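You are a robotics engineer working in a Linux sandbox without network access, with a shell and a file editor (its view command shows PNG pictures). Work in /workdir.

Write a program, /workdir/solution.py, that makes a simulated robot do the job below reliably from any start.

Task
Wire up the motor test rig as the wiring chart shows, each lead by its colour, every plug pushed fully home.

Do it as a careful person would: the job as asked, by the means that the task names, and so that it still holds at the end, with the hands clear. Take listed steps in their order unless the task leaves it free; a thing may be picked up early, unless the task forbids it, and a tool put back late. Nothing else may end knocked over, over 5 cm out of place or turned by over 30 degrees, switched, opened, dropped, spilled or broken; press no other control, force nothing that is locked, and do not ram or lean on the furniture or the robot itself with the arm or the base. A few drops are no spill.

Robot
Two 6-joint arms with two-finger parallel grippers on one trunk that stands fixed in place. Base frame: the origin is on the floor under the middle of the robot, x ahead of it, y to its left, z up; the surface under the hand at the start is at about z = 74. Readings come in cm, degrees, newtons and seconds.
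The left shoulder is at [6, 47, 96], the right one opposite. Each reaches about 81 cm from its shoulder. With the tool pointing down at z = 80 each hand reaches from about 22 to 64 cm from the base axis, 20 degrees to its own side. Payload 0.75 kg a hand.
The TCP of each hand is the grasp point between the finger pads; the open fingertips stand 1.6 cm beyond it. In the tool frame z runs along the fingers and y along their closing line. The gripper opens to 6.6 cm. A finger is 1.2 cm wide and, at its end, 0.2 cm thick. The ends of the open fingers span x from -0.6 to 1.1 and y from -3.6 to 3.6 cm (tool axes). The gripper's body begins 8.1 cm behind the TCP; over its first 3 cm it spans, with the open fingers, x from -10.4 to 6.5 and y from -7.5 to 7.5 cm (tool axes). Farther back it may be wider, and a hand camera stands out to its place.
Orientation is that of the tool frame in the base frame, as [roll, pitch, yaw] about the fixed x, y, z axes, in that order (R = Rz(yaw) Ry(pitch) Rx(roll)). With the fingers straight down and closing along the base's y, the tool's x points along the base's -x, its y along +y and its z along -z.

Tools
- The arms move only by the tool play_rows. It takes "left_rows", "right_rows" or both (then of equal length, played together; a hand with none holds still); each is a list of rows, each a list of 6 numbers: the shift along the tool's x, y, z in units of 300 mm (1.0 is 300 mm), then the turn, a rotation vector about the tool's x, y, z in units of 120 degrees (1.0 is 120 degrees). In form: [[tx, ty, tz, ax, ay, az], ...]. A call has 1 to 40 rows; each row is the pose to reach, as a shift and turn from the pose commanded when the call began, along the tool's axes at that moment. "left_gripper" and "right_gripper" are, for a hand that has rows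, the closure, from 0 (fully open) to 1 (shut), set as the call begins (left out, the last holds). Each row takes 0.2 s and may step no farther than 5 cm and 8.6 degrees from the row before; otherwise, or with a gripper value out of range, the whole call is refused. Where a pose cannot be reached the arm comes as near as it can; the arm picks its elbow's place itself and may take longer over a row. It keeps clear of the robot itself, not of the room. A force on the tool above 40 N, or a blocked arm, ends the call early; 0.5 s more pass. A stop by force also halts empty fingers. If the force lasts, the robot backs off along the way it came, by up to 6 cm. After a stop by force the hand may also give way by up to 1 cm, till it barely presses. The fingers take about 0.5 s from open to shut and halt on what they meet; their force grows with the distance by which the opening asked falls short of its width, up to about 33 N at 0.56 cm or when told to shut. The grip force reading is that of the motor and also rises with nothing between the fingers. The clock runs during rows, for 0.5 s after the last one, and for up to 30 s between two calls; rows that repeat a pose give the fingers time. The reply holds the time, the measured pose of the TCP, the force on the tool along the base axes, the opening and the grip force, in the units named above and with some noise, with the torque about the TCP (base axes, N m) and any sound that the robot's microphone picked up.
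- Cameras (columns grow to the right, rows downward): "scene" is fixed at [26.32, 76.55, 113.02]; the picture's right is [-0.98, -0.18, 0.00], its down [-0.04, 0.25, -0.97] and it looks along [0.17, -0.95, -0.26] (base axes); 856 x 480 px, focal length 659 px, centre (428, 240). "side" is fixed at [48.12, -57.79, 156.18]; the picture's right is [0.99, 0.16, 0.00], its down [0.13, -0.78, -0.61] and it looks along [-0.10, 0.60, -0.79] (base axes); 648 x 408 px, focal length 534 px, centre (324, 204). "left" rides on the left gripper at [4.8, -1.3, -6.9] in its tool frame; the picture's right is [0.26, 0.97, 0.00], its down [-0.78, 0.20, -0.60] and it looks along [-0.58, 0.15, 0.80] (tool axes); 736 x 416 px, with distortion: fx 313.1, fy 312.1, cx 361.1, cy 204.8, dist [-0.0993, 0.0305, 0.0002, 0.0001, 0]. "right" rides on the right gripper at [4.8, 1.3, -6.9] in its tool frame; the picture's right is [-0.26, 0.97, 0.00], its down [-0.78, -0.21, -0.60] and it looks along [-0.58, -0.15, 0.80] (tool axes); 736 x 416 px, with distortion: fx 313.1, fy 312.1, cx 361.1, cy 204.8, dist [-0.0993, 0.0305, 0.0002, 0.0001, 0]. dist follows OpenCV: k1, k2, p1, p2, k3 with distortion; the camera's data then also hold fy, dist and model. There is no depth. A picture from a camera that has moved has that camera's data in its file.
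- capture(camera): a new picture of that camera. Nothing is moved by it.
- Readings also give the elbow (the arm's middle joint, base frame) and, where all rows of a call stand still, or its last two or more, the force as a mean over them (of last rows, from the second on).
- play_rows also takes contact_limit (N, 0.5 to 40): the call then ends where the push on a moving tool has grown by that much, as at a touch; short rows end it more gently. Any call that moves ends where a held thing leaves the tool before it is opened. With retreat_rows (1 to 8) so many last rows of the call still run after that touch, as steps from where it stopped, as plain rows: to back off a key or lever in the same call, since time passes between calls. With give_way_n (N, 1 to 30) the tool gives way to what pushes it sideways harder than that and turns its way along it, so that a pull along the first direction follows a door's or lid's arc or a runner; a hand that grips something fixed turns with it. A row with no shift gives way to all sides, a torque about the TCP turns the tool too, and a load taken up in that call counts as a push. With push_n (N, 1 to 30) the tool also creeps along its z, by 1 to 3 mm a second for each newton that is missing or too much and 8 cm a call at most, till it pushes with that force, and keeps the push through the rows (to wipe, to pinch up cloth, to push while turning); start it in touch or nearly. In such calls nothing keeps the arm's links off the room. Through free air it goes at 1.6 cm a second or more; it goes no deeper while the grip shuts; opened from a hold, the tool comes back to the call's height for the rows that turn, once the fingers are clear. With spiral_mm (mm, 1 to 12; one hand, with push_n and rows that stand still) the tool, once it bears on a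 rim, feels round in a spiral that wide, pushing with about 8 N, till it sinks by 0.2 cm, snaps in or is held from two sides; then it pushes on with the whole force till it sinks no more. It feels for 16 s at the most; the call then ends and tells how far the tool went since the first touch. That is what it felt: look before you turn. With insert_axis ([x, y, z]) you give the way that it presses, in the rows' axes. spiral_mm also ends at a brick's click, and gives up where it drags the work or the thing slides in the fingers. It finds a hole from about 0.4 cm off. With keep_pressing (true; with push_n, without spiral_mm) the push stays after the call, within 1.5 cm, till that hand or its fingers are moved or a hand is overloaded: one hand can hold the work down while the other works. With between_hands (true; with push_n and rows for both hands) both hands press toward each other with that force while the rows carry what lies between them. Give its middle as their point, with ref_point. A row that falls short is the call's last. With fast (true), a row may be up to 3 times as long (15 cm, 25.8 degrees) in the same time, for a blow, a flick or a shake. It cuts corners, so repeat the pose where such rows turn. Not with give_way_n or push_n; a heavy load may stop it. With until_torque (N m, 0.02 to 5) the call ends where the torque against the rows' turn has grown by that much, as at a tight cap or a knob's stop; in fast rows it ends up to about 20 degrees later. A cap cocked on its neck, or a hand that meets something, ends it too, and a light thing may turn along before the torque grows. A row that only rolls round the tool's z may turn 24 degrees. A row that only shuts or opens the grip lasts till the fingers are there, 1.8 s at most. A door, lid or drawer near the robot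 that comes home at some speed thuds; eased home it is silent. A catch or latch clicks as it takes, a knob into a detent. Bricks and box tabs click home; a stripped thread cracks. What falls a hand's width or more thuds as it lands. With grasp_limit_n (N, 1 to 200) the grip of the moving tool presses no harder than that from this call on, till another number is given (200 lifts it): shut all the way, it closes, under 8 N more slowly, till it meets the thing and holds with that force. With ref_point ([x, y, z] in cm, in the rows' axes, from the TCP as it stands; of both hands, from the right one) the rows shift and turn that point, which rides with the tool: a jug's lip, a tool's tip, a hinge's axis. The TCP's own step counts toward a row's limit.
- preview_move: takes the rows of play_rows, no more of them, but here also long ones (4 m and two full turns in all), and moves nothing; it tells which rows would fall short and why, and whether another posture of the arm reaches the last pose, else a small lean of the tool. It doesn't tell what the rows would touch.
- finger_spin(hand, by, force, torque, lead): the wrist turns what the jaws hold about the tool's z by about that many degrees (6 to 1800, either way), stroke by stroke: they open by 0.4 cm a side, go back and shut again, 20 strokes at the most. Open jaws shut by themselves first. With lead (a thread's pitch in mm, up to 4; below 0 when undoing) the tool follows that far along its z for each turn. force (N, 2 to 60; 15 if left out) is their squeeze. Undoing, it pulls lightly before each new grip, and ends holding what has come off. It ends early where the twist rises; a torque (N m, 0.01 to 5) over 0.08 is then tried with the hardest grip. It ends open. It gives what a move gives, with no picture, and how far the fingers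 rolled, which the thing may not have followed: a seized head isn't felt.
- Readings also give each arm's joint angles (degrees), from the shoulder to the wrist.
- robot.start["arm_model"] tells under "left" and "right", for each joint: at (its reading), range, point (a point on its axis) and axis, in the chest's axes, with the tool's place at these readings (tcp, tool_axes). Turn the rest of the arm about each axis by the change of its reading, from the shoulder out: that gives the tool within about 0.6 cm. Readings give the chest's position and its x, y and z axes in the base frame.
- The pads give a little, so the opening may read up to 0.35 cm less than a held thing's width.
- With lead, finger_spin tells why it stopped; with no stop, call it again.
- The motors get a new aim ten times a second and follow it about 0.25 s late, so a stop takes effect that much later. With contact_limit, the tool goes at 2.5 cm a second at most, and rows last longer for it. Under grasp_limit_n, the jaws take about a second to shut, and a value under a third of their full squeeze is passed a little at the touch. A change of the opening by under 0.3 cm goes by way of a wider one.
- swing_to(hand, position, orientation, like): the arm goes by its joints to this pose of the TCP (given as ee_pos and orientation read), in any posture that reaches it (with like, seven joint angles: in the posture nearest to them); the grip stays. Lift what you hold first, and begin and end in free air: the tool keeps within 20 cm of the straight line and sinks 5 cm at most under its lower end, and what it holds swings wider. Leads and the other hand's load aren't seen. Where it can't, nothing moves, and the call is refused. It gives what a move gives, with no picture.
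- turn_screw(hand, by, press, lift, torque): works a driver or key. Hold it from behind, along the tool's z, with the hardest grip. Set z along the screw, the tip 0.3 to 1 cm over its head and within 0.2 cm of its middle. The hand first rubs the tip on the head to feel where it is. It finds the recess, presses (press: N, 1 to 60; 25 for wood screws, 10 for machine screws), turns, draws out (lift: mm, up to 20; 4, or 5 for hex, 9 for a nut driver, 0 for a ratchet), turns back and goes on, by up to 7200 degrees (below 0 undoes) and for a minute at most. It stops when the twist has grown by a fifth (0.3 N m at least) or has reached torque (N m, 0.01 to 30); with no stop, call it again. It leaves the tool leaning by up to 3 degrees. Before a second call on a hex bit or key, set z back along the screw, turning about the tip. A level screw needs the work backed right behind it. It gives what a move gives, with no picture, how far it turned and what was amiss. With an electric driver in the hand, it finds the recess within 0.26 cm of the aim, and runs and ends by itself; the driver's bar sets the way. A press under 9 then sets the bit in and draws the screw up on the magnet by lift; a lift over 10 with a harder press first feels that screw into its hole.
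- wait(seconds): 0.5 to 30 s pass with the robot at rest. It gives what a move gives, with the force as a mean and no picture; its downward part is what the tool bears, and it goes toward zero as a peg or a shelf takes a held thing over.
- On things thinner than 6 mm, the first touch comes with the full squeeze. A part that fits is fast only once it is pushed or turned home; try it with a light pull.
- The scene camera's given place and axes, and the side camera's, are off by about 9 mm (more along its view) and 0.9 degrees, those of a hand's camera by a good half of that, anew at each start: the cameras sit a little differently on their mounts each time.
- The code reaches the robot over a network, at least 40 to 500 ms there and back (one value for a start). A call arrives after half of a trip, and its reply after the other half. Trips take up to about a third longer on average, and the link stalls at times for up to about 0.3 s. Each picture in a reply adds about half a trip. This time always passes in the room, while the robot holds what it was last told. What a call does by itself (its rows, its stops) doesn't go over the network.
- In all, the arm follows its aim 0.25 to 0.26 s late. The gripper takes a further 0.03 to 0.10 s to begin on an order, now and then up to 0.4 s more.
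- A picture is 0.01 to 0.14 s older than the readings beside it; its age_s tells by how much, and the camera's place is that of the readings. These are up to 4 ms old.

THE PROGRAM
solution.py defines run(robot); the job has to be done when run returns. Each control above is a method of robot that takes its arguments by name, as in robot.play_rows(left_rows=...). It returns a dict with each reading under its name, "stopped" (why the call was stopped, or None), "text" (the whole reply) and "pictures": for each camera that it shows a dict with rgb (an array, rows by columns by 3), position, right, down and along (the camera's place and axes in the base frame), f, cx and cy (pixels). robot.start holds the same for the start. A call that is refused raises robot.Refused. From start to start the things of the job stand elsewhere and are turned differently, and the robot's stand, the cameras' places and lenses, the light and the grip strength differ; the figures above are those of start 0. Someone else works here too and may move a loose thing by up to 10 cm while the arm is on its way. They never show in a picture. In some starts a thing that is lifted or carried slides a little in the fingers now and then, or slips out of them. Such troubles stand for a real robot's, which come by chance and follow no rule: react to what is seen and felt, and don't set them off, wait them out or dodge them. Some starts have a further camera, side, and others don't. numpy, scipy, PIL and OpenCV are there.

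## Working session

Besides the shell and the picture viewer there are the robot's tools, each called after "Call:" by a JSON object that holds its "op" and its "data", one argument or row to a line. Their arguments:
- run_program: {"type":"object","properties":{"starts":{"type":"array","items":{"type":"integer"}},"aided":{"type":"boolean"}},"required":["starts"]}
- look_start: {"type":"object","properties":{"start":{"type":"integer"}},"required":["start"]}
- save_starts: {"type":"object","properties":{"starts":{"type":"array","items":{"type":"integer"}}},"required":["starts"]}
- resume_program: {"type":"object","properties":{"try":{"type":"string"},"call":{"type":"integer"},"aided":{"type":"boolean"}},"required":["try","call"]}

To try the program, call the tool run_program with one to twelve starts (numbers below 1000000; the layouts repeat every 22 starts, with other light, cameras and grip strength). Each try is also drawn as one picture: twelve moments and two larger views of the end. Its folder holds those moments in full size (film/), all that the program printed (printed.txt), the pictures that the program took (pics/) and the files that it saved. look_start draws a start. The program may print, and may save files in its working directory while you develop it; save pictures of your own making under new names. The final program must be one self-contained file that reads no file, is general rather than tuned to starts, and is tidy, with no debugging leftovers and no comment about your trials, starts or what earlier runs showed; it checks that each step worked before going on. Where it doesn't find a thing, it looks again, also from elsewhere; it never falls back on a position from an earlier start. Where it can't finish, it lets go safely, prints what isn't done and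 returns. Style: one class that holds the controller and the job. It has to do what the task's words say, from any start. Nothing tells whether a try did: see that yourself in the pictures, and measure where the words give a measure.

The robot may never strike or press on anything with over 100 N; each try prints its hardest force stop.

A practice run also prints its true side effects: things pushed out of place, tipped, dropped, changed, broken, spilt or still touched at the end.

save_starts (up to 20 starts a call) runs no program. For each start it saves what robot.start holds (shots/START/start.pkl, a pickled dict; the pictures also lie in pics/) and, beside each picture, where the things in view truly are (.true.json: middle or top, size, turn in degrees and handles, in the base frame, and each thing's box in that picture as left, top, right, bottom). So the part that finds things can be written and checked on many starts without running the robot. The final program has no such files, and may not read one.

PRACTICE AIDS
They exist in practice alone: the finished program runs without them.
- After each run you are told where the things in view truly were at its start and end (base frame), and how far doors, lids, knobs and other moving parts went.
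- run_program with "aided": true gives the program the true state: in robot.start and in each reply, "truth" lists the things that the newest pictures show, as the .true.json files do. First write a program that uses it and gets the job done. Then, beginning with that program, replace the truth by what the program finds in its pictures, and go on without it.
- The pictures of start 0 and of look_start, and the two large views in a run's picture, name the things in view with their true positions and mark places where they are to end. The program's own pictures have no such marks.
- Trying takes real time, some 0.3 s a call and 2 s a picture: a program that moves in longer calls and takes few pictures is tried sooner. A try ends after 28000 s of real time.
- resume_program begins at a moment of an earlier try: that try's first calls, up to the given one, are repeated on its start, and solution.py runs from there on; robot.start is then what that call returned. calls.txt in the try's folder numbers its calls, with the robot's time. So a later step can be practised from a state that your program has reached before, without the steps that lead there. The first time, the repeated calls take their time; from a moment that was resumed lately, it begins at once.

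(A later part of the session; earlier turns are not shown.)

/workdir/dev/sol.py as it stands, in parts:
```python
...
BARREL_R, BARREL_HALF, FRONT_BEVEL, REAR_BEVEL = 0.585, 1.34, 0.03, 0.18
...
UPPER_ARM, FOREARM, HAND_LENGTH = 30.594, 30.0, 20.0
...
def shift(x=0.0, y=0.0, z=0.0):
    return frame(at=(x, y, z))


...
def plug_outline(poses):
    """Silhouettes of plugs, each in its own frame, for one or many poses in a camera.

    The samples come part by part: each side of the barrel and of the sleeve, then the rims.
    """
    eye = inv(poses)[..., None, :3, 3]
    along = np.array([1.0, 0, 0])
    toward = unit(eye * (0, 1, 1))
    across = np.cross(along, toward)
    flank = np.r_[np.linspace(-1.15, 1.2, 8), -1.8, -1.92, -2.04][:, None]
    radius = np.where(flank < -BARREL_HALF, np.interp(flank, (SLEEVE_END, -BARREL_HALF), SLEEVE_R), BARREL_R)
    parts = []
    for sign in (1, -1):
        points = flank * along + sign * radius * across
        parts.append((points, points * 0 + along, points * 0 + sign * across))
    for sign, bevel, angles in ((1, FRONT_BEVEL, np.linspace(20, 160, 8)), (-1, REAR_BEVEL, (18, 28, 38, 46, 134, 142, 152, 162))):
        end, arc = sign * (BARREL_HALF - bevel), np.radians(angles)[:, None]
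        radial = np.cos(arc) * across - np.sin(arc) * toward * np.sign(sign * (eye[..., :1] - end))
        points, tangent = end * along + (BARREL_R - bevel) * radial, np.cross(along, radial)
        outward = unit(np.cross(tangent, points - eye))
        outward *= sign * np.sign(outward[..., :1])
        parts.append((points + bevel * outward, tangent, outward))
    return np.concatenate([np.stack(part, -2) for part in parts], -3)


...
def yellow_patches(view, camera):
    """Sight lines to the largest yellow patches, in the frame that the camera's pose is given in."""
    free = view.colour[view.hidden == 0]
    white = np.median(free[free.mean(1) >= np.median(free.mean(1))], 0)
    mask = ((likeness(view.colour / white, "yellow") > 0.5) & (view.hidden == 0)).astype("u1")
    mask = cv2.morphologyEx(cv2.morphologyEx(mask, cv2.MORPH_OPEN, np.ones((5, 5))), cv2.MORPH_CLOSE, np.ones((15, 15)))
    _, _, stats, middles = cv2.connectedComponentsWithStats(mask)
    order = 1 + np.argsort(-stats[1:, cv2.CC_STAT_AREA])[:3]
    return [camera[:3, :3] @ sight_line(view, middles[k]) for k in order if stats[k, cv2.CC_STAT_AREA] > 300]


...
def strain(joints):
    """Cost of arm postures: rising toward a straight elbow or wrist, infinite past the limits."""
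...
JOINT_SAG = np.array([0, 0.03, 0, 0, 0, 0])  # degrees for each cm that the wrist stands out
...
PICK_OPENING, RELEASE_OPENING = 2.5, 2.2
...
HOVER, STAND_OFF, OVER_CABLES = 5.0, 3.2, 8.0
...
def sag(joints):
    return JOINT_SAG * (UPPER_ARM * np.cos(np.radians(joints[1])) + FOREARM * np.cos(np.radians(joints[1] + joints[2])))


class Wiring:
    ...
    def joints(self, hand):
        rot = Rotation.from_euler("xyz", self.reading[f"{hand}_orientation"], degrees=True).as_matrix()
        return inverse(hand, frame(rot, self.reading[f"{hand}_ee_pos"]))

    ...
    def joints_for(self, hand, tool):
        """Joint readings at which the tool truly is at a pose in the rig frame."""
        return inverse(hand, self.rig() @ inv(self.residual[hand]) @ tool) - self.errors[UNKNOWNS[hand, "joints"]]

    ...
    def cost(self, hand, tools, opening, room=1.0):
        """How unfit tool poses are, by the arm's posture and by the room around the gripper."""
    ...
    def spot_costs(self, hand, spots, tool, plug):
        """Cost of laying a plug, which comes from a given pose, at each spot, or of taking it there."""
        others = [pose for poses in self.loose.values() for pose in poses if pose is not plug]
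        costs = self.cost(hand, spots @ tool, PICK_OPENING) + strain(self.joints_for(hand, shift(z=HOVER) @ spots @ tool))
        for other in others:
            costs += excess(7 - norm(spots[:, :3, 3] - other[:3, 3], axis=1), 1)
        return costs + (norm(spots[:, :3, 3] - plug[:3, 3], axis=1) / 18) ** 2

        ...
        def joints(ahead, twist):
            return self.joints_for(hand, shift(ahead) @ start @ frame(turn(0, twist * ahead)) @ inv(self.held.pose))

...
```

```bash
cd /workdir; cat dev/build.py; cat dev/wrap.py; tail -n 90 runs/021_start1559/debug.txt | cut -c1-220
```

```text
import re
parts=[open(f'/workdir/dev/{n}.py').read() for n in ('p1_geometry','p2_plugs','p3_chart','p3_reach','p4_class','p5_job')]
s=parts[0]
for p in parts[1:5]: s+='\n'+re.sub(r'from p\w+ import \*\n','',p)
s+=parts[5]+'\n\ndef run(robot):\n    Wiring(robot).work()\n'
open('/workdir/dev/sol.py','w').write(s)
"""Development wrapper: logs calls, pictures and perception results."""
import sys; sys.path.insert(0,'/workdir/dev')
import sol, pickle, time, traceback, copy
from sol import *
np.set_printoptions(precision=2, suppress=True, linewidth=220)
def heading(pose): return np.degrees(np.arctan2(pose[1,0],pose[0,0]))
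def tilt(pose): return -np.degrees(np.arcsin(pose[2,0]))
def pack(r):
    r=dict(r); r['pictures']={k:{**p,'rgb':cv2.imencode('.png',p['rgb'],[16,1])[1]} for k,p in r.get('pictures',{}).items()}; return r
def unpack(r):
    r=dict(r); r['pictures']={k:{**p,'rgb':cv2.imdecode(p['rgb'],1)} for k,p in r.get('pictures',{}).items()}; return r
class Tap:
    def __init__(s,robot,out): s.r=robot; s.start=robot.start; s.Refused=robot.Refused; s.log=[]; s.truth=robot.start.get('truth') or []; s.out=out; s.cap=None
    def __getattr__(s,n):
        def f(**kw):
            r=getattr(s.r,n)(**kw); s.log.append((n,kw,pack(r)))
            if n=='capture':
                s.cap=len(s.log)-1
                if r.get('truth'): s.truth=r['truth']
            elif r.get('stopped') or r.get('heard'): s.out('   >>',r.get('stopped'),r.get('heard'))
            return r
        return f
class Replay:
    Refused=ValueError
    def __init__(s,D): s.start=unpack(D['start']); s.it=iter([l for l in D['log'] if l])
    def __getattr__(s,n):
        def f(**kw):
            m,_,r=next(s.it); assert m==n,(m,n); return unpack(r)
        return f
def debug(robot,job=lambda w:w.work(),save=True,cls=None,snap=None,limit=600):
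    F=open('debug.txt','w') if save else sys.stdout; P=[]; t0=time.time()
    def out(*a): print(f'[{len(tap.log)}]',*a,file=F,flush=True)
    tap=Tap(robot,out); G=None
    for x in tap.truth:
        if 'rig' in x['name']: G=frame(turn(2,x['yaw']+90),x['centre'][:2]+[75.4])@shift(y=-.23)
    def true_plugs(c): return [carry(inv(G),np.array(x['centre'])) for x in tap.truth if x['name']==c+' plug'] if G is not None else []
    def miss(c,pose):
        p=carry(pose,np.array([.5,0,0])); T=true_plugs(c)
        return min((p-t for t in T),key=norm) if T else None
    def spy(name,show):
        g=getattr(sol,name); g=getattr(g,'raw',g)
        def f(view,*a):
            r=g(view,*a); P.append(dict(fn=name,cap=tap.cap,rig=getattr(view,'rig',None),hidden=cv2.imencode('.png',view.hidden)[1],white=getattr(view,'white',None),args=a,res=r,true={c:true_plugs(c) for c in TINTS}))
            out('  ',name,*show(view,r,*a)); return r
        f.raw=g; setattr(sol,name,f)
    R=lambda x:round(float(x),2)
    spy('find_plugs',lambda v,r,c:[c]+[f'{p.pose[:2,3]} {heading(p.pose):.0f}/{tilt(p.pose):.0f} s{p.score:.2f}{"" if p.whole else " part"} e{miss(c,p.pose)}' for p in r if p.score>.45])
    def held(v,r,c,e):
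        d=pose_to_twist(inv(e)@r[0]); return [c,'s',R(r[1]),'moved',d[[0,1,2]],R(np.degrees(d[4])),'e',miss(c,inv(v.rig)@r[0]),'tilt',R(-np.degrees(np.arcsin((inv(v.rig)@r[0])[2,0]))),[90-t['tilt'] for t in tap.truth if t['name']==c+' plug' and G is not None and norm(carry(inv(G),np.array(t['centre']))-(inv(v.rig)@r[0])[:3,3])<2.5]]
    spy('find_held',held)
    spy('find_seated',lambda v,r,c,s:[c,s,'depth',R(r[0]),'s',R(r[1]),'true',[t for t in true_plugs(c) if abs(t[1]-SOCKETS[s])<1.5 and t[2]>2]])
    spy('room_beside',lambda v,r,p:[r])
    spy('chart_colours',lambda v,r:[r])
    spy('rig_guesses',lambda v,r,c:[[g[:2,3] for g in r],'true',None if G is None else G[:2,3]])
    class W(cls or Wiring):
        def match(s,*a):
            s.fit=super().match(*a); return s.fit
        def look(s,hand,view=None):
            v=super().look(hand,view); e=pose_to_twist(inv(s.tool(hand))@inv(s.residual[hand])@s.tool(hand))
            out(' look',hand,v.matched,R(s.fit.share),'at',s.tool(hand)[:3,3],'res',e[:3],np.degrees(e[3:]))
            P.append(dict(fn='look',cap=tap.cap,rig=v.rig,hand=hand,matched=v.matched,mount=s.mount(hand),opening=s.opening(hand))); return v
        def glide(s,hand,tool,*a,**k):
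            super().glide(hand,tool,*a,**k); (s.sock and s.held) or out(' glide',tool[:3,3],'err',s.tool(hand)[:3,3]-tool[:3,3])
        def travel(s,hand,tool,*a,**k):
            super().travel(hand,tool,*a,**k); out(' travel',hand,tool[:3,3],'err',s.tool(hand)[:3,3]-tool[:3,3],'q',s.joints(hand).round())
        def route(s,hand,goal,op):
            p=super().route(hand,goal,op)
            if len(p)>1: out('  via',[s.tool_at(hand,q)[:3,3].round(1) for q in p[:-1]])
            return p
        def plan(s,plug,socket):
            r=super().plan(plug,socket); e=Rotation.from_matrix((r[1]@inv(r[2]))[:3,:3]).as_euler('ZXY',degrees=True)
            out('PLAN',socket,r[0],'from',plug[:2,3],round(heading(plug)),'pitch',round(np.degrees(np.arcsin(r[2][0,2]))),'skew,roll',e[:2].round(),'spot',None if r[3] is None else (r[3][:2,3],round(heading(r[3])))); return r
        def advance(s,hand,mouth,depths):
            s.sock=min(SOCKETS,key=lambda k:abs(SOCKETS[k]-mouth[1,3]))
            if depths[0]<0: s.F0=np.array(s.reading[hand+'_wrist_force'])
            try: super().advance(hand,mouth,depths)
            finally: s.sock=None
        def press(s,hand,socket,slack):
            s.sock=socket; s.F0=np.zeros(3); out(' PRESS',socket,'from',s.pin(hand,socket),'q',s.joints(hand).round(1),'slack',slack)
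            try: return super().press(hand,socket,slack)
            finally: s.sock=None
        def attempt(s,step,*a):
            def f(*a):
                try: step(*a)
                except Exception as e: out('SETBACK',step.__name__,repr(e)[:150]); raise
            return super().attempt(f,*a)
        def pull_out(s,hand,socket,slack):
            s.sock=socket; out(' PULL',socket)
            try: super().pull_out(hand,socket,slack)
            finally: s.sock=None
        def unsettle(s,d):
            if d is not RIG_PRESSED: out(' UNSETTLE',R(d[0,0]**.5))
            super().unsettle(d)
        def check_command(s,h):
            c=s.command[h]; super().check_command(h)
            if c is not s.command[h]: out(' RESYNC',c-s.command[h])
        def push_again(s,socket): out('AGAIN',socket); super().push_again(socket)
        sock=None
        def play(s,hand,commands,opening=None):
            q0=s.joints(hand)
            try: super().play(hand,commands,opening)
            finally:
                if s.sock and s.held: out('   pin',s.pin(hand,s.sock),'dF',(np.array(s.reading[hand+'_wrist_force'])-s.F0)@s.rig()[:3,:3],'|F|',R(norm(s.reading[hand+'_wrist_force'])),'dq',s.joints(hand)-q0)
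        def set_fingers(s,hand,op):
            super().set_fingers(hand,op); out(' fingers',s.opening(hand),s.reading[hand+'_gripper_force'])
    STATES={}
    def snapshot(s):
        STATES[len(tap.log)]={k:(list(v) if k=='sightings' else copy.deepcopy(v)) for k,v in s.__dict__.items() if k not in('robot','reading','sock','F0')}
    def prepare(s):
        if not snap: Wiring.prepare(s)
    def connect(s,*a):
        snapshot(s)
        if sum(1 for l in tap.log if l)>limit: raise SystemError('limit')
        return Wiring.connect(s,*a)
    play0=W.play
    def play(s,*a,**k):
        snapshot(s); play0(s,*a,**k)
    W.prepare=prepare; W.connect=connect; W.play=play; W.out=staticmethod(out)
    w=W.__new__(W)
    if snap:
        run,n=snap.split(':'); G,S=pickle.load(open(f'/workdir/runs/{run}/states.pkl','rb'))
        if 'left_ee_pos' not in robot.start:
            tap.start=unpack([l[2] for l in pickle.load(open(f'/workdir/runs/{run}/log.pkl','rb'))['log'][:int(n)] if l and l[0]!='capture'][-1])
        w.__init__(tap); w.__dict__.update(S[int(n)]); tap.log+=[None]*int(n)
    else: w.__init__(tap)
    try: job(w)
    except SystemError: pass
    except Exception: traceback.print_exc(file=F); print(traceback.format_exc()[-600:])
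    finally:
        out('rig',pose_to_twist(inv(G)@w.rig())*[1,1,1,57.3,57.3,57.3] if G is not None else w.rig()[:3,3],[w.errors[UNKNOWNS[h,'joints']] for h in HANDS])
        print('calls',len(tap.log),'clock',w.reading['clock'],'real',round(time.time()-t0))
        if save: pickle.dump((G,STATES),open('states.pkl','wb'))
        if save: pickle.dump(dict(start=pack(tap.start),log=tap.log,P=P,G=G),open('log.pkl','wb'))
    return w
[398]  look right 83 0.99 at [2.17 8.13 5.15] res [-0.   -0.03  0.01] [ 0.04  0.06 -0.02]
[398]    find_held yellow s 0.6 moved [0.02 0.01 0.01] 0.72 e [-0.01  0.13 -0.1 ] tilt 0.53 [0]
[399]    pin [-0.38 -0.07 -0.13] dF [0.7  0.91 1.5 ] |F| 20.05 dq [-0.07  1.15 -1.25 -1.55  0.46  1.16]
[400]    pin [0.12 0.16 0.05] dF [-0.4 -0.5  0.4] |F| 21.45 dq [-0.52  0.53 -1.24  2.15 -0.67 -2.15]
[401]    pin [ 0.27  0.16 -0.08] dF [-6.46 -5.04  2.12] |F| 28.99 dq [-0.05  0.63 -1.57  2.6   1.48 -2.56]
[402]    pin [-1.71 -0.51 -0.72] dF [ 31.78  39.11 -17.43] |F| 24.6 dq [  1.33  -2.91   7.68 -11.    -2.55  11.66]
[403]  look right 65 0.92 at [1.22 7.68 4.14] res [-0.01 -0.05  0.02] [0.05 0.02 0.03]
[403]    find_held yellow s 0.66 moved [-0.08  0.01  0.  ] -0.78 e [-0.12  0.07 -0.09] tilt -0.67 [-1]
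[404]    pin [-1.37  0.28  0.61] dF [-24.72 -33.16  15.91] |F| 19.84 dq [-0.17  0.06 -2.86  6.35  1.01 -6.15]
[405]    pin [-0.77 -0.25 -0.02] dF [-25.42 -32.46  16.41] |F| 19.88 dq [-0.77  0.73 -0.36  0.61 -0.34 -0.94]
[406]  look right 72 0.9 at [2.28 7.92 4.82] res [-0.01 -0.04  0.01] [0.04 0.05 0.03]
[406]    find_held yellow s 0.65 moved [-0.08  0.    0.02] 0.03 e [-0.15  0.12 -0.1 ] tilt 0.0 [0]
[407]    pin [-0.45  0.22  0.06] dF [-1.48 -2.71 -0.19] |F| 22.74 dq [-0.16  1.1  -2.36  2.78  0.49 -3.33]
[408]    pin [-2.11 -0.05 -0.42] dF [ 26.51  35.27 -15.31] |F| 24.09 dq [ 1.16 -1.84  4.2  -3.41 -0.37  4.03]
[409]  look right 84 0.91 at [1.02 8.1  4.45] res [-0.   -0.04  0.02] [0.05 0.03 0.  ]
[409]    find_held yellow s 0.67 moved [0.01 0.01 0.02] 0.45 e [-0.11  0.09 -0.08] tilt 1.01 [0]
[410]    pin [-1.43  0.04  0.35] dF [-22.83 -31.65  14.9 ] |F| 17.72 dq [-0.26 -0.06 -0.32 -3.66 -0.74  3.78]
[411]    pin [-0.93  0.03  0.58] dF [-24.92 -33.56  15.01] |F| 20.42 dq [-0.46  0.39 -1.6   3.78  0.77 -4.17]
[412]  look right 83 0.98 at [2.16 8.21 5.37] res [-0.02 -0.04  0.01] [ 0.07  0.03 -0.03]
[412]    find_held yellow s 0.54 moved [ 0.04 -0.    0.01] 0.6 e [-0.11  0.11 -0.03] tilt 0.5 [-1]
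[413]    pin [-0.27 -0.17  0.39] dF [2.09 1.92 0.29] |F| 17.85 dq [-0.3   0.91 -1.37 -0.67  0.84 -0.22]
[414]    pin [-2.15 -0.09 -0.84] dF [ 22.34  30.74 -15.2 ] |F| 23.11 dq [ 1.58 -0.77  4.06 -6.95 -1.08  8.39]
[415]  look right 79 0.92 at [0.9  8.1  3.99] res [-0.01 -0.05  0.03] [ 0.09 -0.    0.02]
[415]    find_held yellow s 0.68 moved [-0.04  0.   -0.  ] -0.45 e [-0.1   0.08 -0.01] tilt -0.3 [-1]
[416]    pin [-1.29  0.2   0.21] dF [-23.14 -30.95  13.7 ] |F| 18.04 dq [-0.95  0.03 -2.13  5.72 -0.32 -5.73]
[417]    pin [-0.95  0.06  0.06] dF [-19.47 -26.13  14.58] |F| 12.59 dq [-0.13  0.61 -1.04  0.38  0.9  -0.85]
[418]  look right 76 0.9 at [2.16 8.23 4.87] res [ 0.01 -0.04  0.03] [ 0.05  0.05 -0.02]
[418]    find_held yellow s 0.65 moved [-0.05  0.01  0.01] -0.31 e [-0.2   0.12 -0.02] tilt -0.39 [-1]
[419]    pin [-0.27 -0.08 -0.14] dF [-5.46 -5.74  0.52] |F| 20.18 dq [-0.86  0.91 -1.59  3.57 -0.22 -4.18]
[420]    pin [-0.08  0.1  -0.2 ] dF [-7.03 -9.85  1.73] |F| 24.55 dq [-0.08  0.6  -1.11  1.09  0.25 -1.13]
[421]    pin [-0.09  0.56 -0.46] dF [-12.32 -10.08   2.55] |F| 28.29 dq [ 0.11  1.03 -1.81  2.53  0.6  -2.75]
[422]    pin [-1.2  -0.45 -0.5 ] dF [ 33.27  38.22 -18.64] |F| 26.01 dq [ 0.63 -2.8   5.78 -6.91 -0.95  7.41]
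[423]  look right 68 0.91 at [1.96 7.74 4.3 ] res [-0.   -0.03  0.03] [0.01 0.04 0.03]
[423]    find_held yellow s 0.65 moved [0.   0.   0.02] -0.31 e [-0.21  0.12 -0.08] tilt -0.06 [-1]
[424]    pin [-1.33  0.49  0.53] dF [-14.94 -21.3    4.06] |F| 7.22 dq [ 0.53 -0.12 -1.23  0.46 -0.01  0.19]
[425]    pin [-0.85 -0.01  0.39] dF [-19.78 -25.33  14.88] |F| 9.45 dq [-0.78 -0.01  0.03  1.97 -0.23 -2.7 ]
[426]  look right 82 0.96 at [2.31 8.2  5.15] res [-0.01 -0.05  0.01] [0.07 0.05 0.  ]
[426]    find_held yellow s 0.56 moved [-0.06  0.01  0.01] 0.08 e [-0.21  0.1  -0.  ] tilt -0.14 [-1]
[427]    pin [-0.41  0.26 -0.26] dF [-0.88 -2.31 -0.3 ] |F| 11.5 dq [-0.22  1.97 -3.06  2.99  1.25 -3.01]
[428]    pin [-2.1  -0.41 -0.77] dF [ 19.77  26.13 -13.68] |F| 24.05 dq [ 0.89 -2.75  6.95 -8.65 -2.76  9.06]
[429]  look right 73 0.92 at [1.12 7.73 3.99] res [-0.01 -0.03  0.02] [0.03 0.03 0.02]
[429]    find_held yellow s 0.68 moved [ 0.02 -0.    0.01] 0.22 e [-0.19  0.12 -0.07] tilt 0.24 [-1]
[430]    pin [-1.56 -0.22  0.09] dF [-22.64 -31.05  13.5 ] |F| 16.91 dq [-0.22 -0.02 -1.73  2.89  1.06 -2.82]
[431]    pin [-0.79 -0.16  0.57] dF [-25.31 -34.67  15.11] |F| 21.65 dq [-0.58  0.46 -1.72  2.14  0.28 -2.55]
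[432]  look right 80 0.98 at [2.42 8.01 5.31] res [ 0.   -0.02  0.01] [ 0.03  0.05 -0.02]
[432]    find_held yellow s 0.62 moved [-0.02  0.01 -0.  ] -0.37 e [-0.2   0.11 -0.04] tilt -0.46 [-2]
[433]    pin [-0.37 -0.25  0.01] dF [-0.21  2.    0.3 ] |F| 20.32 dq [-0.35  1.14 -1.18  0.54  0.03 -0.76]
[434]    pin [0.19 0.   0.03] dF [-1.4   0.19 -1.  ] |F| 22.12 dq [-0.49  1.14 -2.77  5.09  1.02 -5.62]
[435]    pin [0.34 0.   0.01] dF [-3.    0.48  0.61] |F| 23.28 dq [-0.18  0.21 -0.42  0.91  0.02 -1.22]
[436]    pin [-1.84 -0.41 -0.67] dF [ 27.71  34.58 -15.42] |F| 23.9 dq [ 1.55 -2.71  6.89 -8.72 -2.04 10.22]
[437]  look right 73 0.96 at [1.37 7.78 4.13] res [-0.01 -0.04  0.02] [0.05 0.04 0.04]
[437]    find_held yellow s 0.68 moved [ 0.02 -0.    0.  ] 0.35 e [-0.25  0.07 -0.04] tilt 0.61 [-1]
[438]    pin [-1.49  0.06  0.37] dF [-22.43 -32.35  14.6 ] |F| 18.18 dq [ 0.26  0.   -1.68  0.1   1.24  0.26]
[439]    pin [-0.77 -0.    0.4 ] dF [-25.41 -35.37  15.31] |F| 22.41 dq [-0.61  0.78 -1.58  1.72  0.19 -2.4 ]
[440]  look right 81 0.98 at [2.41 8.17 5.12] res [-0.02 -0.02  0.02] [ 0.05  0.03 -0.  ]
[440]    find_held yellow s 0.54 moved [-0.02 -0.   -0.  ] -0.21 e [-0.2   0.06 -0.02] tilt -0.44 [-2]
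[441]    pin [-0.49  0.11 -0.02] dF [1.2  0.11 0.2 ] |F| 21.7 dq [-0.41  0.99 -1.43  3.11 -0.07 -3.59]
[442]    pin [ 0.04  0.07 -0.01] dF [-1.8  -0.41  0.61] |F| 23.95 dq [-0.34  0.77 -1.69  1.6   0.82 -1.47]
[443]    pin [0.75 0.03 0.01] dF [-2.78 -3.12  0.21] |F| 26.51 dq [-0.47  1.1  -2.39  2.16  1.19 -2.85]
[444]    pin [ 0.98  0.02 -0.  ] dF [-5.67 -3.04  3.62] |F| 29.16 dq [-0.46  0.08 -0.13  1.86 -0.78 -2.13]
[444]  PRESS ammeter OUT from [ 0.98  0.02 -0.  ] q [ 49.3 -20.5  45.7 -33.   23.2  85.1] slack [ 0.16 -0.71 -0.22  0.77 -0.14 -0.28]
[445]    pin [1.29 0.04 0.  ] dF [-22.17 -17.75   3.28] |F| 28.59 dq [-0.47  0.16 -0.07  1.09 -1.26  0.04]
[446]    >> None snap
[446]    pin [1.67 0.06 0.02] dF [-12.99  -0.19   1.94] |F| 13.14 dq [-0.53  0.17  0.23  0.06 -1.93  0.72]
[447]    pin [1.64 0.03 0.04] dF [-16.14 -20.61   4.07] |F| 26.49 dq [ 0.08  0.   -0.28  0.4   0.68 -0.31]
[448]  fingers 2.16 0.0
[449]  glide [1.82 5.94 8.08] err [-0.16  0.08 -0.71]
[450]  look right 103 0.9 at [1.67 6.03 7.39] res [ 0.   -0.03  0.01] [0.06 0.04 0.07]
[450]    find_seated yellow ammeter OUT depth 1.8 s 0.68 true [array([5.8 , 8.53, 4.  ])]
[450]   via [array([1.7, 6. , 9. ])]
[452]  travel left [ 1.96 29.79 13.39] err [ 0.03 -1.42  0.1 ] q [-30. -50.  72.  10.  58. -34.]
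[453]  look left 120 0.86 at [ 2.01 28.41 13.35] res [-0.   -0.04 -0.11] [ 0.05  0.07 -0.05]
[453]    find_seated black supply - depth 1.73 s 1.0 true [array([ 5.9 , 29.93,  4.  ])]
[453]    find_seated red supply + depth 1.63 s 1.0 true [array([ 5.7 , 24.33,  4.  ])]
[453]    find_seated red ammeter IN depth 1.81 s 1.0 true [array([ 5.8 , 13.73,  4.  ])]
[454]  travel left [ 0.45  9.65 12.69] err [ 0.3   0.15 -0.13] q [-47. -34.  47.  15.  60. -38.]
[455]  look left 153 0.75 at [ 0.8   9.75 12.67] res [ 0.04 -0.01 -0.03] [ 0.01  0.09 -0.03]
[455]    find_seated yellow ammeter OUT depth 1.7 s 0.72 true [array([5.8 , 8.53, 4.  ])]
[455]    find_seated yellow motor + depth 1.78 s 1.0 true [array([ 5.7 , -0.17,  4.  ])]
[455]    find_seated black motor - depth 1.63 s 0.91 true [array([ 5.5 , -4.97,  4.  ])]
[457]  travel right [ 1.15 -9.29 13.07] err [ 0.13  0.42 -0.39] q [ 40. -41.  58. -12.  61.  45.]
[458]  look right 151 0.75 at [ 1.26 -8.97 12.61] res [-0.02  0.07 -0.04] [-0.12  0.02 -0.03]
[458]    find_seated green motor S+ depth 1.65 s 1.0 true [array([ 5.5 , -9.77,  4.  ])]
[458]    find_seated blue motor S- depth 1.69 s 1.0 true [array([  5.5 , -14.57,   4.  ])]
[458]    find_seated green voltmeter + depth 1.77 s 1.0 true [array([  5.5 , -23.77,   4.  ])]
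[458]   via [array([-0.7, -9. , 16.6])]
[459]  travel right [  1.96 -28.49  13.39] err [0.2  0.28 0.17] q [ 18. -57.  82.  -3.  54.  20.]
[460]  look right 118 0.87 at [  2.2  -28.28  13.53] res [ 0.01  0.11 -0.04] [-0.11  0.06 -0.02]
[460]    find_seated blue voltmeter - depth 1.79 s 1.0 true [array([  5.5 , -28.97,   4.  ])]
[461] rig [ 0.18 -0.22  0.16  0.05 -0.19 -0.38] [array([ 0.53,  0.08, -0.3 , -1.98, -0.45,  1.84]), array([ 0.75,  0.25, -0.23, -1.74, -0.68,  2.26])]
```

```bash
cd /workdir; python3 - <<'E'
import re,ast
s=open('dev/sol.py').read()
t=ast.parse(s)
names=[]
for n in ast.walk(t):
    if isinstance(n,(ast.FunctionDef,ast.ClassDef)): names.append(n.name)
for n in t.body:
    if isinstance(n,ast.Assign):
        for x in n.targets:
            names+= [y.id for y in ast.walk(x) if isinstance(y,ast.Name)]
    if isinstance(n,(ast.Import,ast.ImportFrom)): names+=[a.asname or a.name for a in n.names]
for n in names:
    c=len(re.findall(r'\b'+n+r'\b',s))
    if c<2: print('unused',n)
for a in set(re.findall(r'self\.(\w+)',s)):
    if len(re.findall(r'\b'+a+r'\b',s))<2: print('attr',a)
for i,l in enumerate(s.split('\n'),1):
    if len(l)>115: print(i,len(l))
print(len(s.split('\n')),len(s))
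E
python3 -m pyflakes dev/sol.py; python3 -m pycodestyle --max-line-length=120 dev/sol.py | head; python3 dev/stats.py 018 021; ls runs | tail -20
```

```text
unused run
unused __init__
216 131
628 120
773 120
821 116
1113 118
1178 122
1345 116
1508 76257
018_start115 aims 1111111111 press 2334333332 Fmax 36.99 minheld 0.69 blind 7 [(282, 'yellow', '', [-0.0, -0.0, 0.0], '-3.65')]
018_start226 aims 1087111 press 4343333 Fmax 36.21 minheld 0.09 blind 8 [(35, 'blue', 'first', [-0.5, -0.1, 0.5], '8.3'), (103, 'green', 'first', [-0.7, -0.1, 0.5], '7.14'), (105, 'green', '', [0.2, -0.0, -0.1], '-0.31'), (149, 'blue', 'first', [-1.0, -0.1, 0.5], '7.8'), (168, 'blue', 'first', [-0.9, -0.1, 0.5], '7.84'), (191, 'blue', 'first', [-0.8, -0.1, 0.5], '6.97'), (214, 'blue', 'first', [-0.8, -0.0, 0.5], '7.72'), (233, 'blue', 'first', [-0.7, -0.1, 0.6], '1.0'), (276, 'blue', '', [-0.0, 0.0, -0.0], '-8.74'), (323, 'blue', 'first', [-0.6, -0.0, 0.4], '5.26'), (337, 'blue', '', [0.3, -0.0, -0.1], '-3.19'), (366, 'blue', '', [-0.0, -0.0, -0.0], '-6.31'), (409, 'blue', 'first', [-0.8, -0.0, 0.4], '7.43'), (454, 'blue', '', [-0.0, -0.0, -0.1], '-13.92'), (457, 'blue', '', [0.2, -0.1, -0.2], '-0.17'), (462, 'blue', '', [0.1, -0.0, -0.1], '-9.67'), (497, 'green', 'first', [-0.7, -0.1, 0.5], '6.89'), (550, 'green', '', [0.1, -0.0, -0.1], '-8.36'), (608, 'red', '', [-0.3, 0.0, 0.2], '-2.75'), (636, 'red', 'first', [-0.3, 0.0, 0.4], '-1.56')]
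018_start340 aims 111121210110 press 234333241242 Fmax 26.93 minheld 0.56 blind 4 [(195, 'red', 'first', [-0.4, -0.0, 0.2], '-4.04'), (197, 'red', '', [-0.1, -0.0, -0.0], '3.8'), (225, 'red', 'first', [-0.4, 0.0, 0.2], '-0.59')]
018_start455 aims 1111112111 press 3222233333 Fmax 23.23 minheld 0.58 blind 6 []
021_start1101 aims 1131111121 press 3334323222 Fmax 25.14 minheld 0.57 blind 4 []
021_start117 aims 111111111 press 234432342 Fmax 27.38 minheld 0.73 blind 4 []
021_start1217 aims 1111121112 press 3333333332 Fmax 19.44 minheld 0.61 blind 2 [(268, 'black', 'first', [0.4, 0.0, -0.1], '0.14')]
021_start1332 aims 1111121111 press 2422223422 Fmax 21.79 minheld 0.58 blind 1 [(237, 'red', 'first', [-0.4, 0.0, 0.2], '-0.8'), (273, 'red', 'first', [-0.4, 0.0, 0.1], '0.2')]
021_start1443 aims 1111111112 press 4433333422 Fmax 25.21 minheld 0.6 blind 4 [(103, 'green', '', [0.2, -0.0, -0.2], '-1.18')]
021_start1559 aims 1111111328 press 2322433432 Fmax 28.59 minheld 0.54 blind 2 [(312, 'black', '', [0.1, -0.0, -0.0], '-5.08')]
021_start1670 aims 1112111121 press 2222222322 Fmax 17.2 minheld 0.6 blind 6 []
021_start226 aims 1111111141 press 2332323333 Fmax 22.9 minheld 0.58 blind 5 []
014_start0
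015_start0
016_start0
016_start3
017_start11
017_start14
017_start16
017_start18
018_start115
018_start226
018_start340
018_start455
021_start1101
021_start117
021_start1217
021_start1332
021_start1443
021_start1559
021_start1670
021_start226
python3.13: No module named pyflakes
python3.13: No module named pycodestyle
```

```bash
cd /workdir; python3 - <<'E'
def sub(f,a,b):
    s=open(f).read(); assert s.count(a)==1,(f,a); open(f,'w').write(s.replace(a,b))
sub('dev/p1_geometry.py','''    for sign, bevel, angles in ((1, FRONT_BEVEL, np.linspace(20, 160, 8)), (-1, REAR_BEVEL, (18, 28, 38, 46, 134, 142, 152, 162))):
''','''    for sign, bevel, angles in ((1, FRONT_BEVEL, np.linspace(20, 160, 8)),
                                (-1, REAR_BEVEL, (18, 28, 38, 46, 134, 142, 152, 162))):
''')
sub('dev/p3_chart.py','''    mask = cv2.morphologyEx(cv2.morphologyEx(mask, cv2.MORPH_OPEN, np.ones((5, 5))), cv2.MORPH_CLOSE, np.ones((15, 15)))
''','''    mask = cv2.morphologyEx(mask, cv2.MORPH_OPEN, np.ones((5, 5)))
    mask = cv2.morphologyEx(mask, cv2.MORPH_CLOSE, np.ones((15, 15)))
''')
sub('dev/p4_class.py','''    return JOINT_SAG * (UPPER_ARM * np.cos(np.radians(joints[1])) + FOREARM * np.cos(np.radians(joints[1] + joints[2])))
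''','''    """How far the joints give under the arm's own weight."""
    dip, bend = np.radians(joints[1:3])
    return JOINT_SAG * (UPPER_ARM * np.cos(dip) + FOREARM * np.cos(dip + bend))
''')
sub('dev/p5_job.py','''        costs = self.cost(hand, spots @ tool, PICK_OPENING) + strain(self.joints_for(hand, shift(z=HOVER) @ spots @ tool))
''','''        costs = self.cost(hand, spots @ tool, PICK_OPENING)
        costs += strain(self.joints_for(hand, shift(z=HOVER) @ spots @ tool))
''')
E
cp solution.py dev/clumsy_driver.txt; python3 dev/build.py; cp dev/sol.py solution.py; python3 -c "import solution; print('ok')"; cp -r dev /tmp/dev_bak4
```

```text
ok
```

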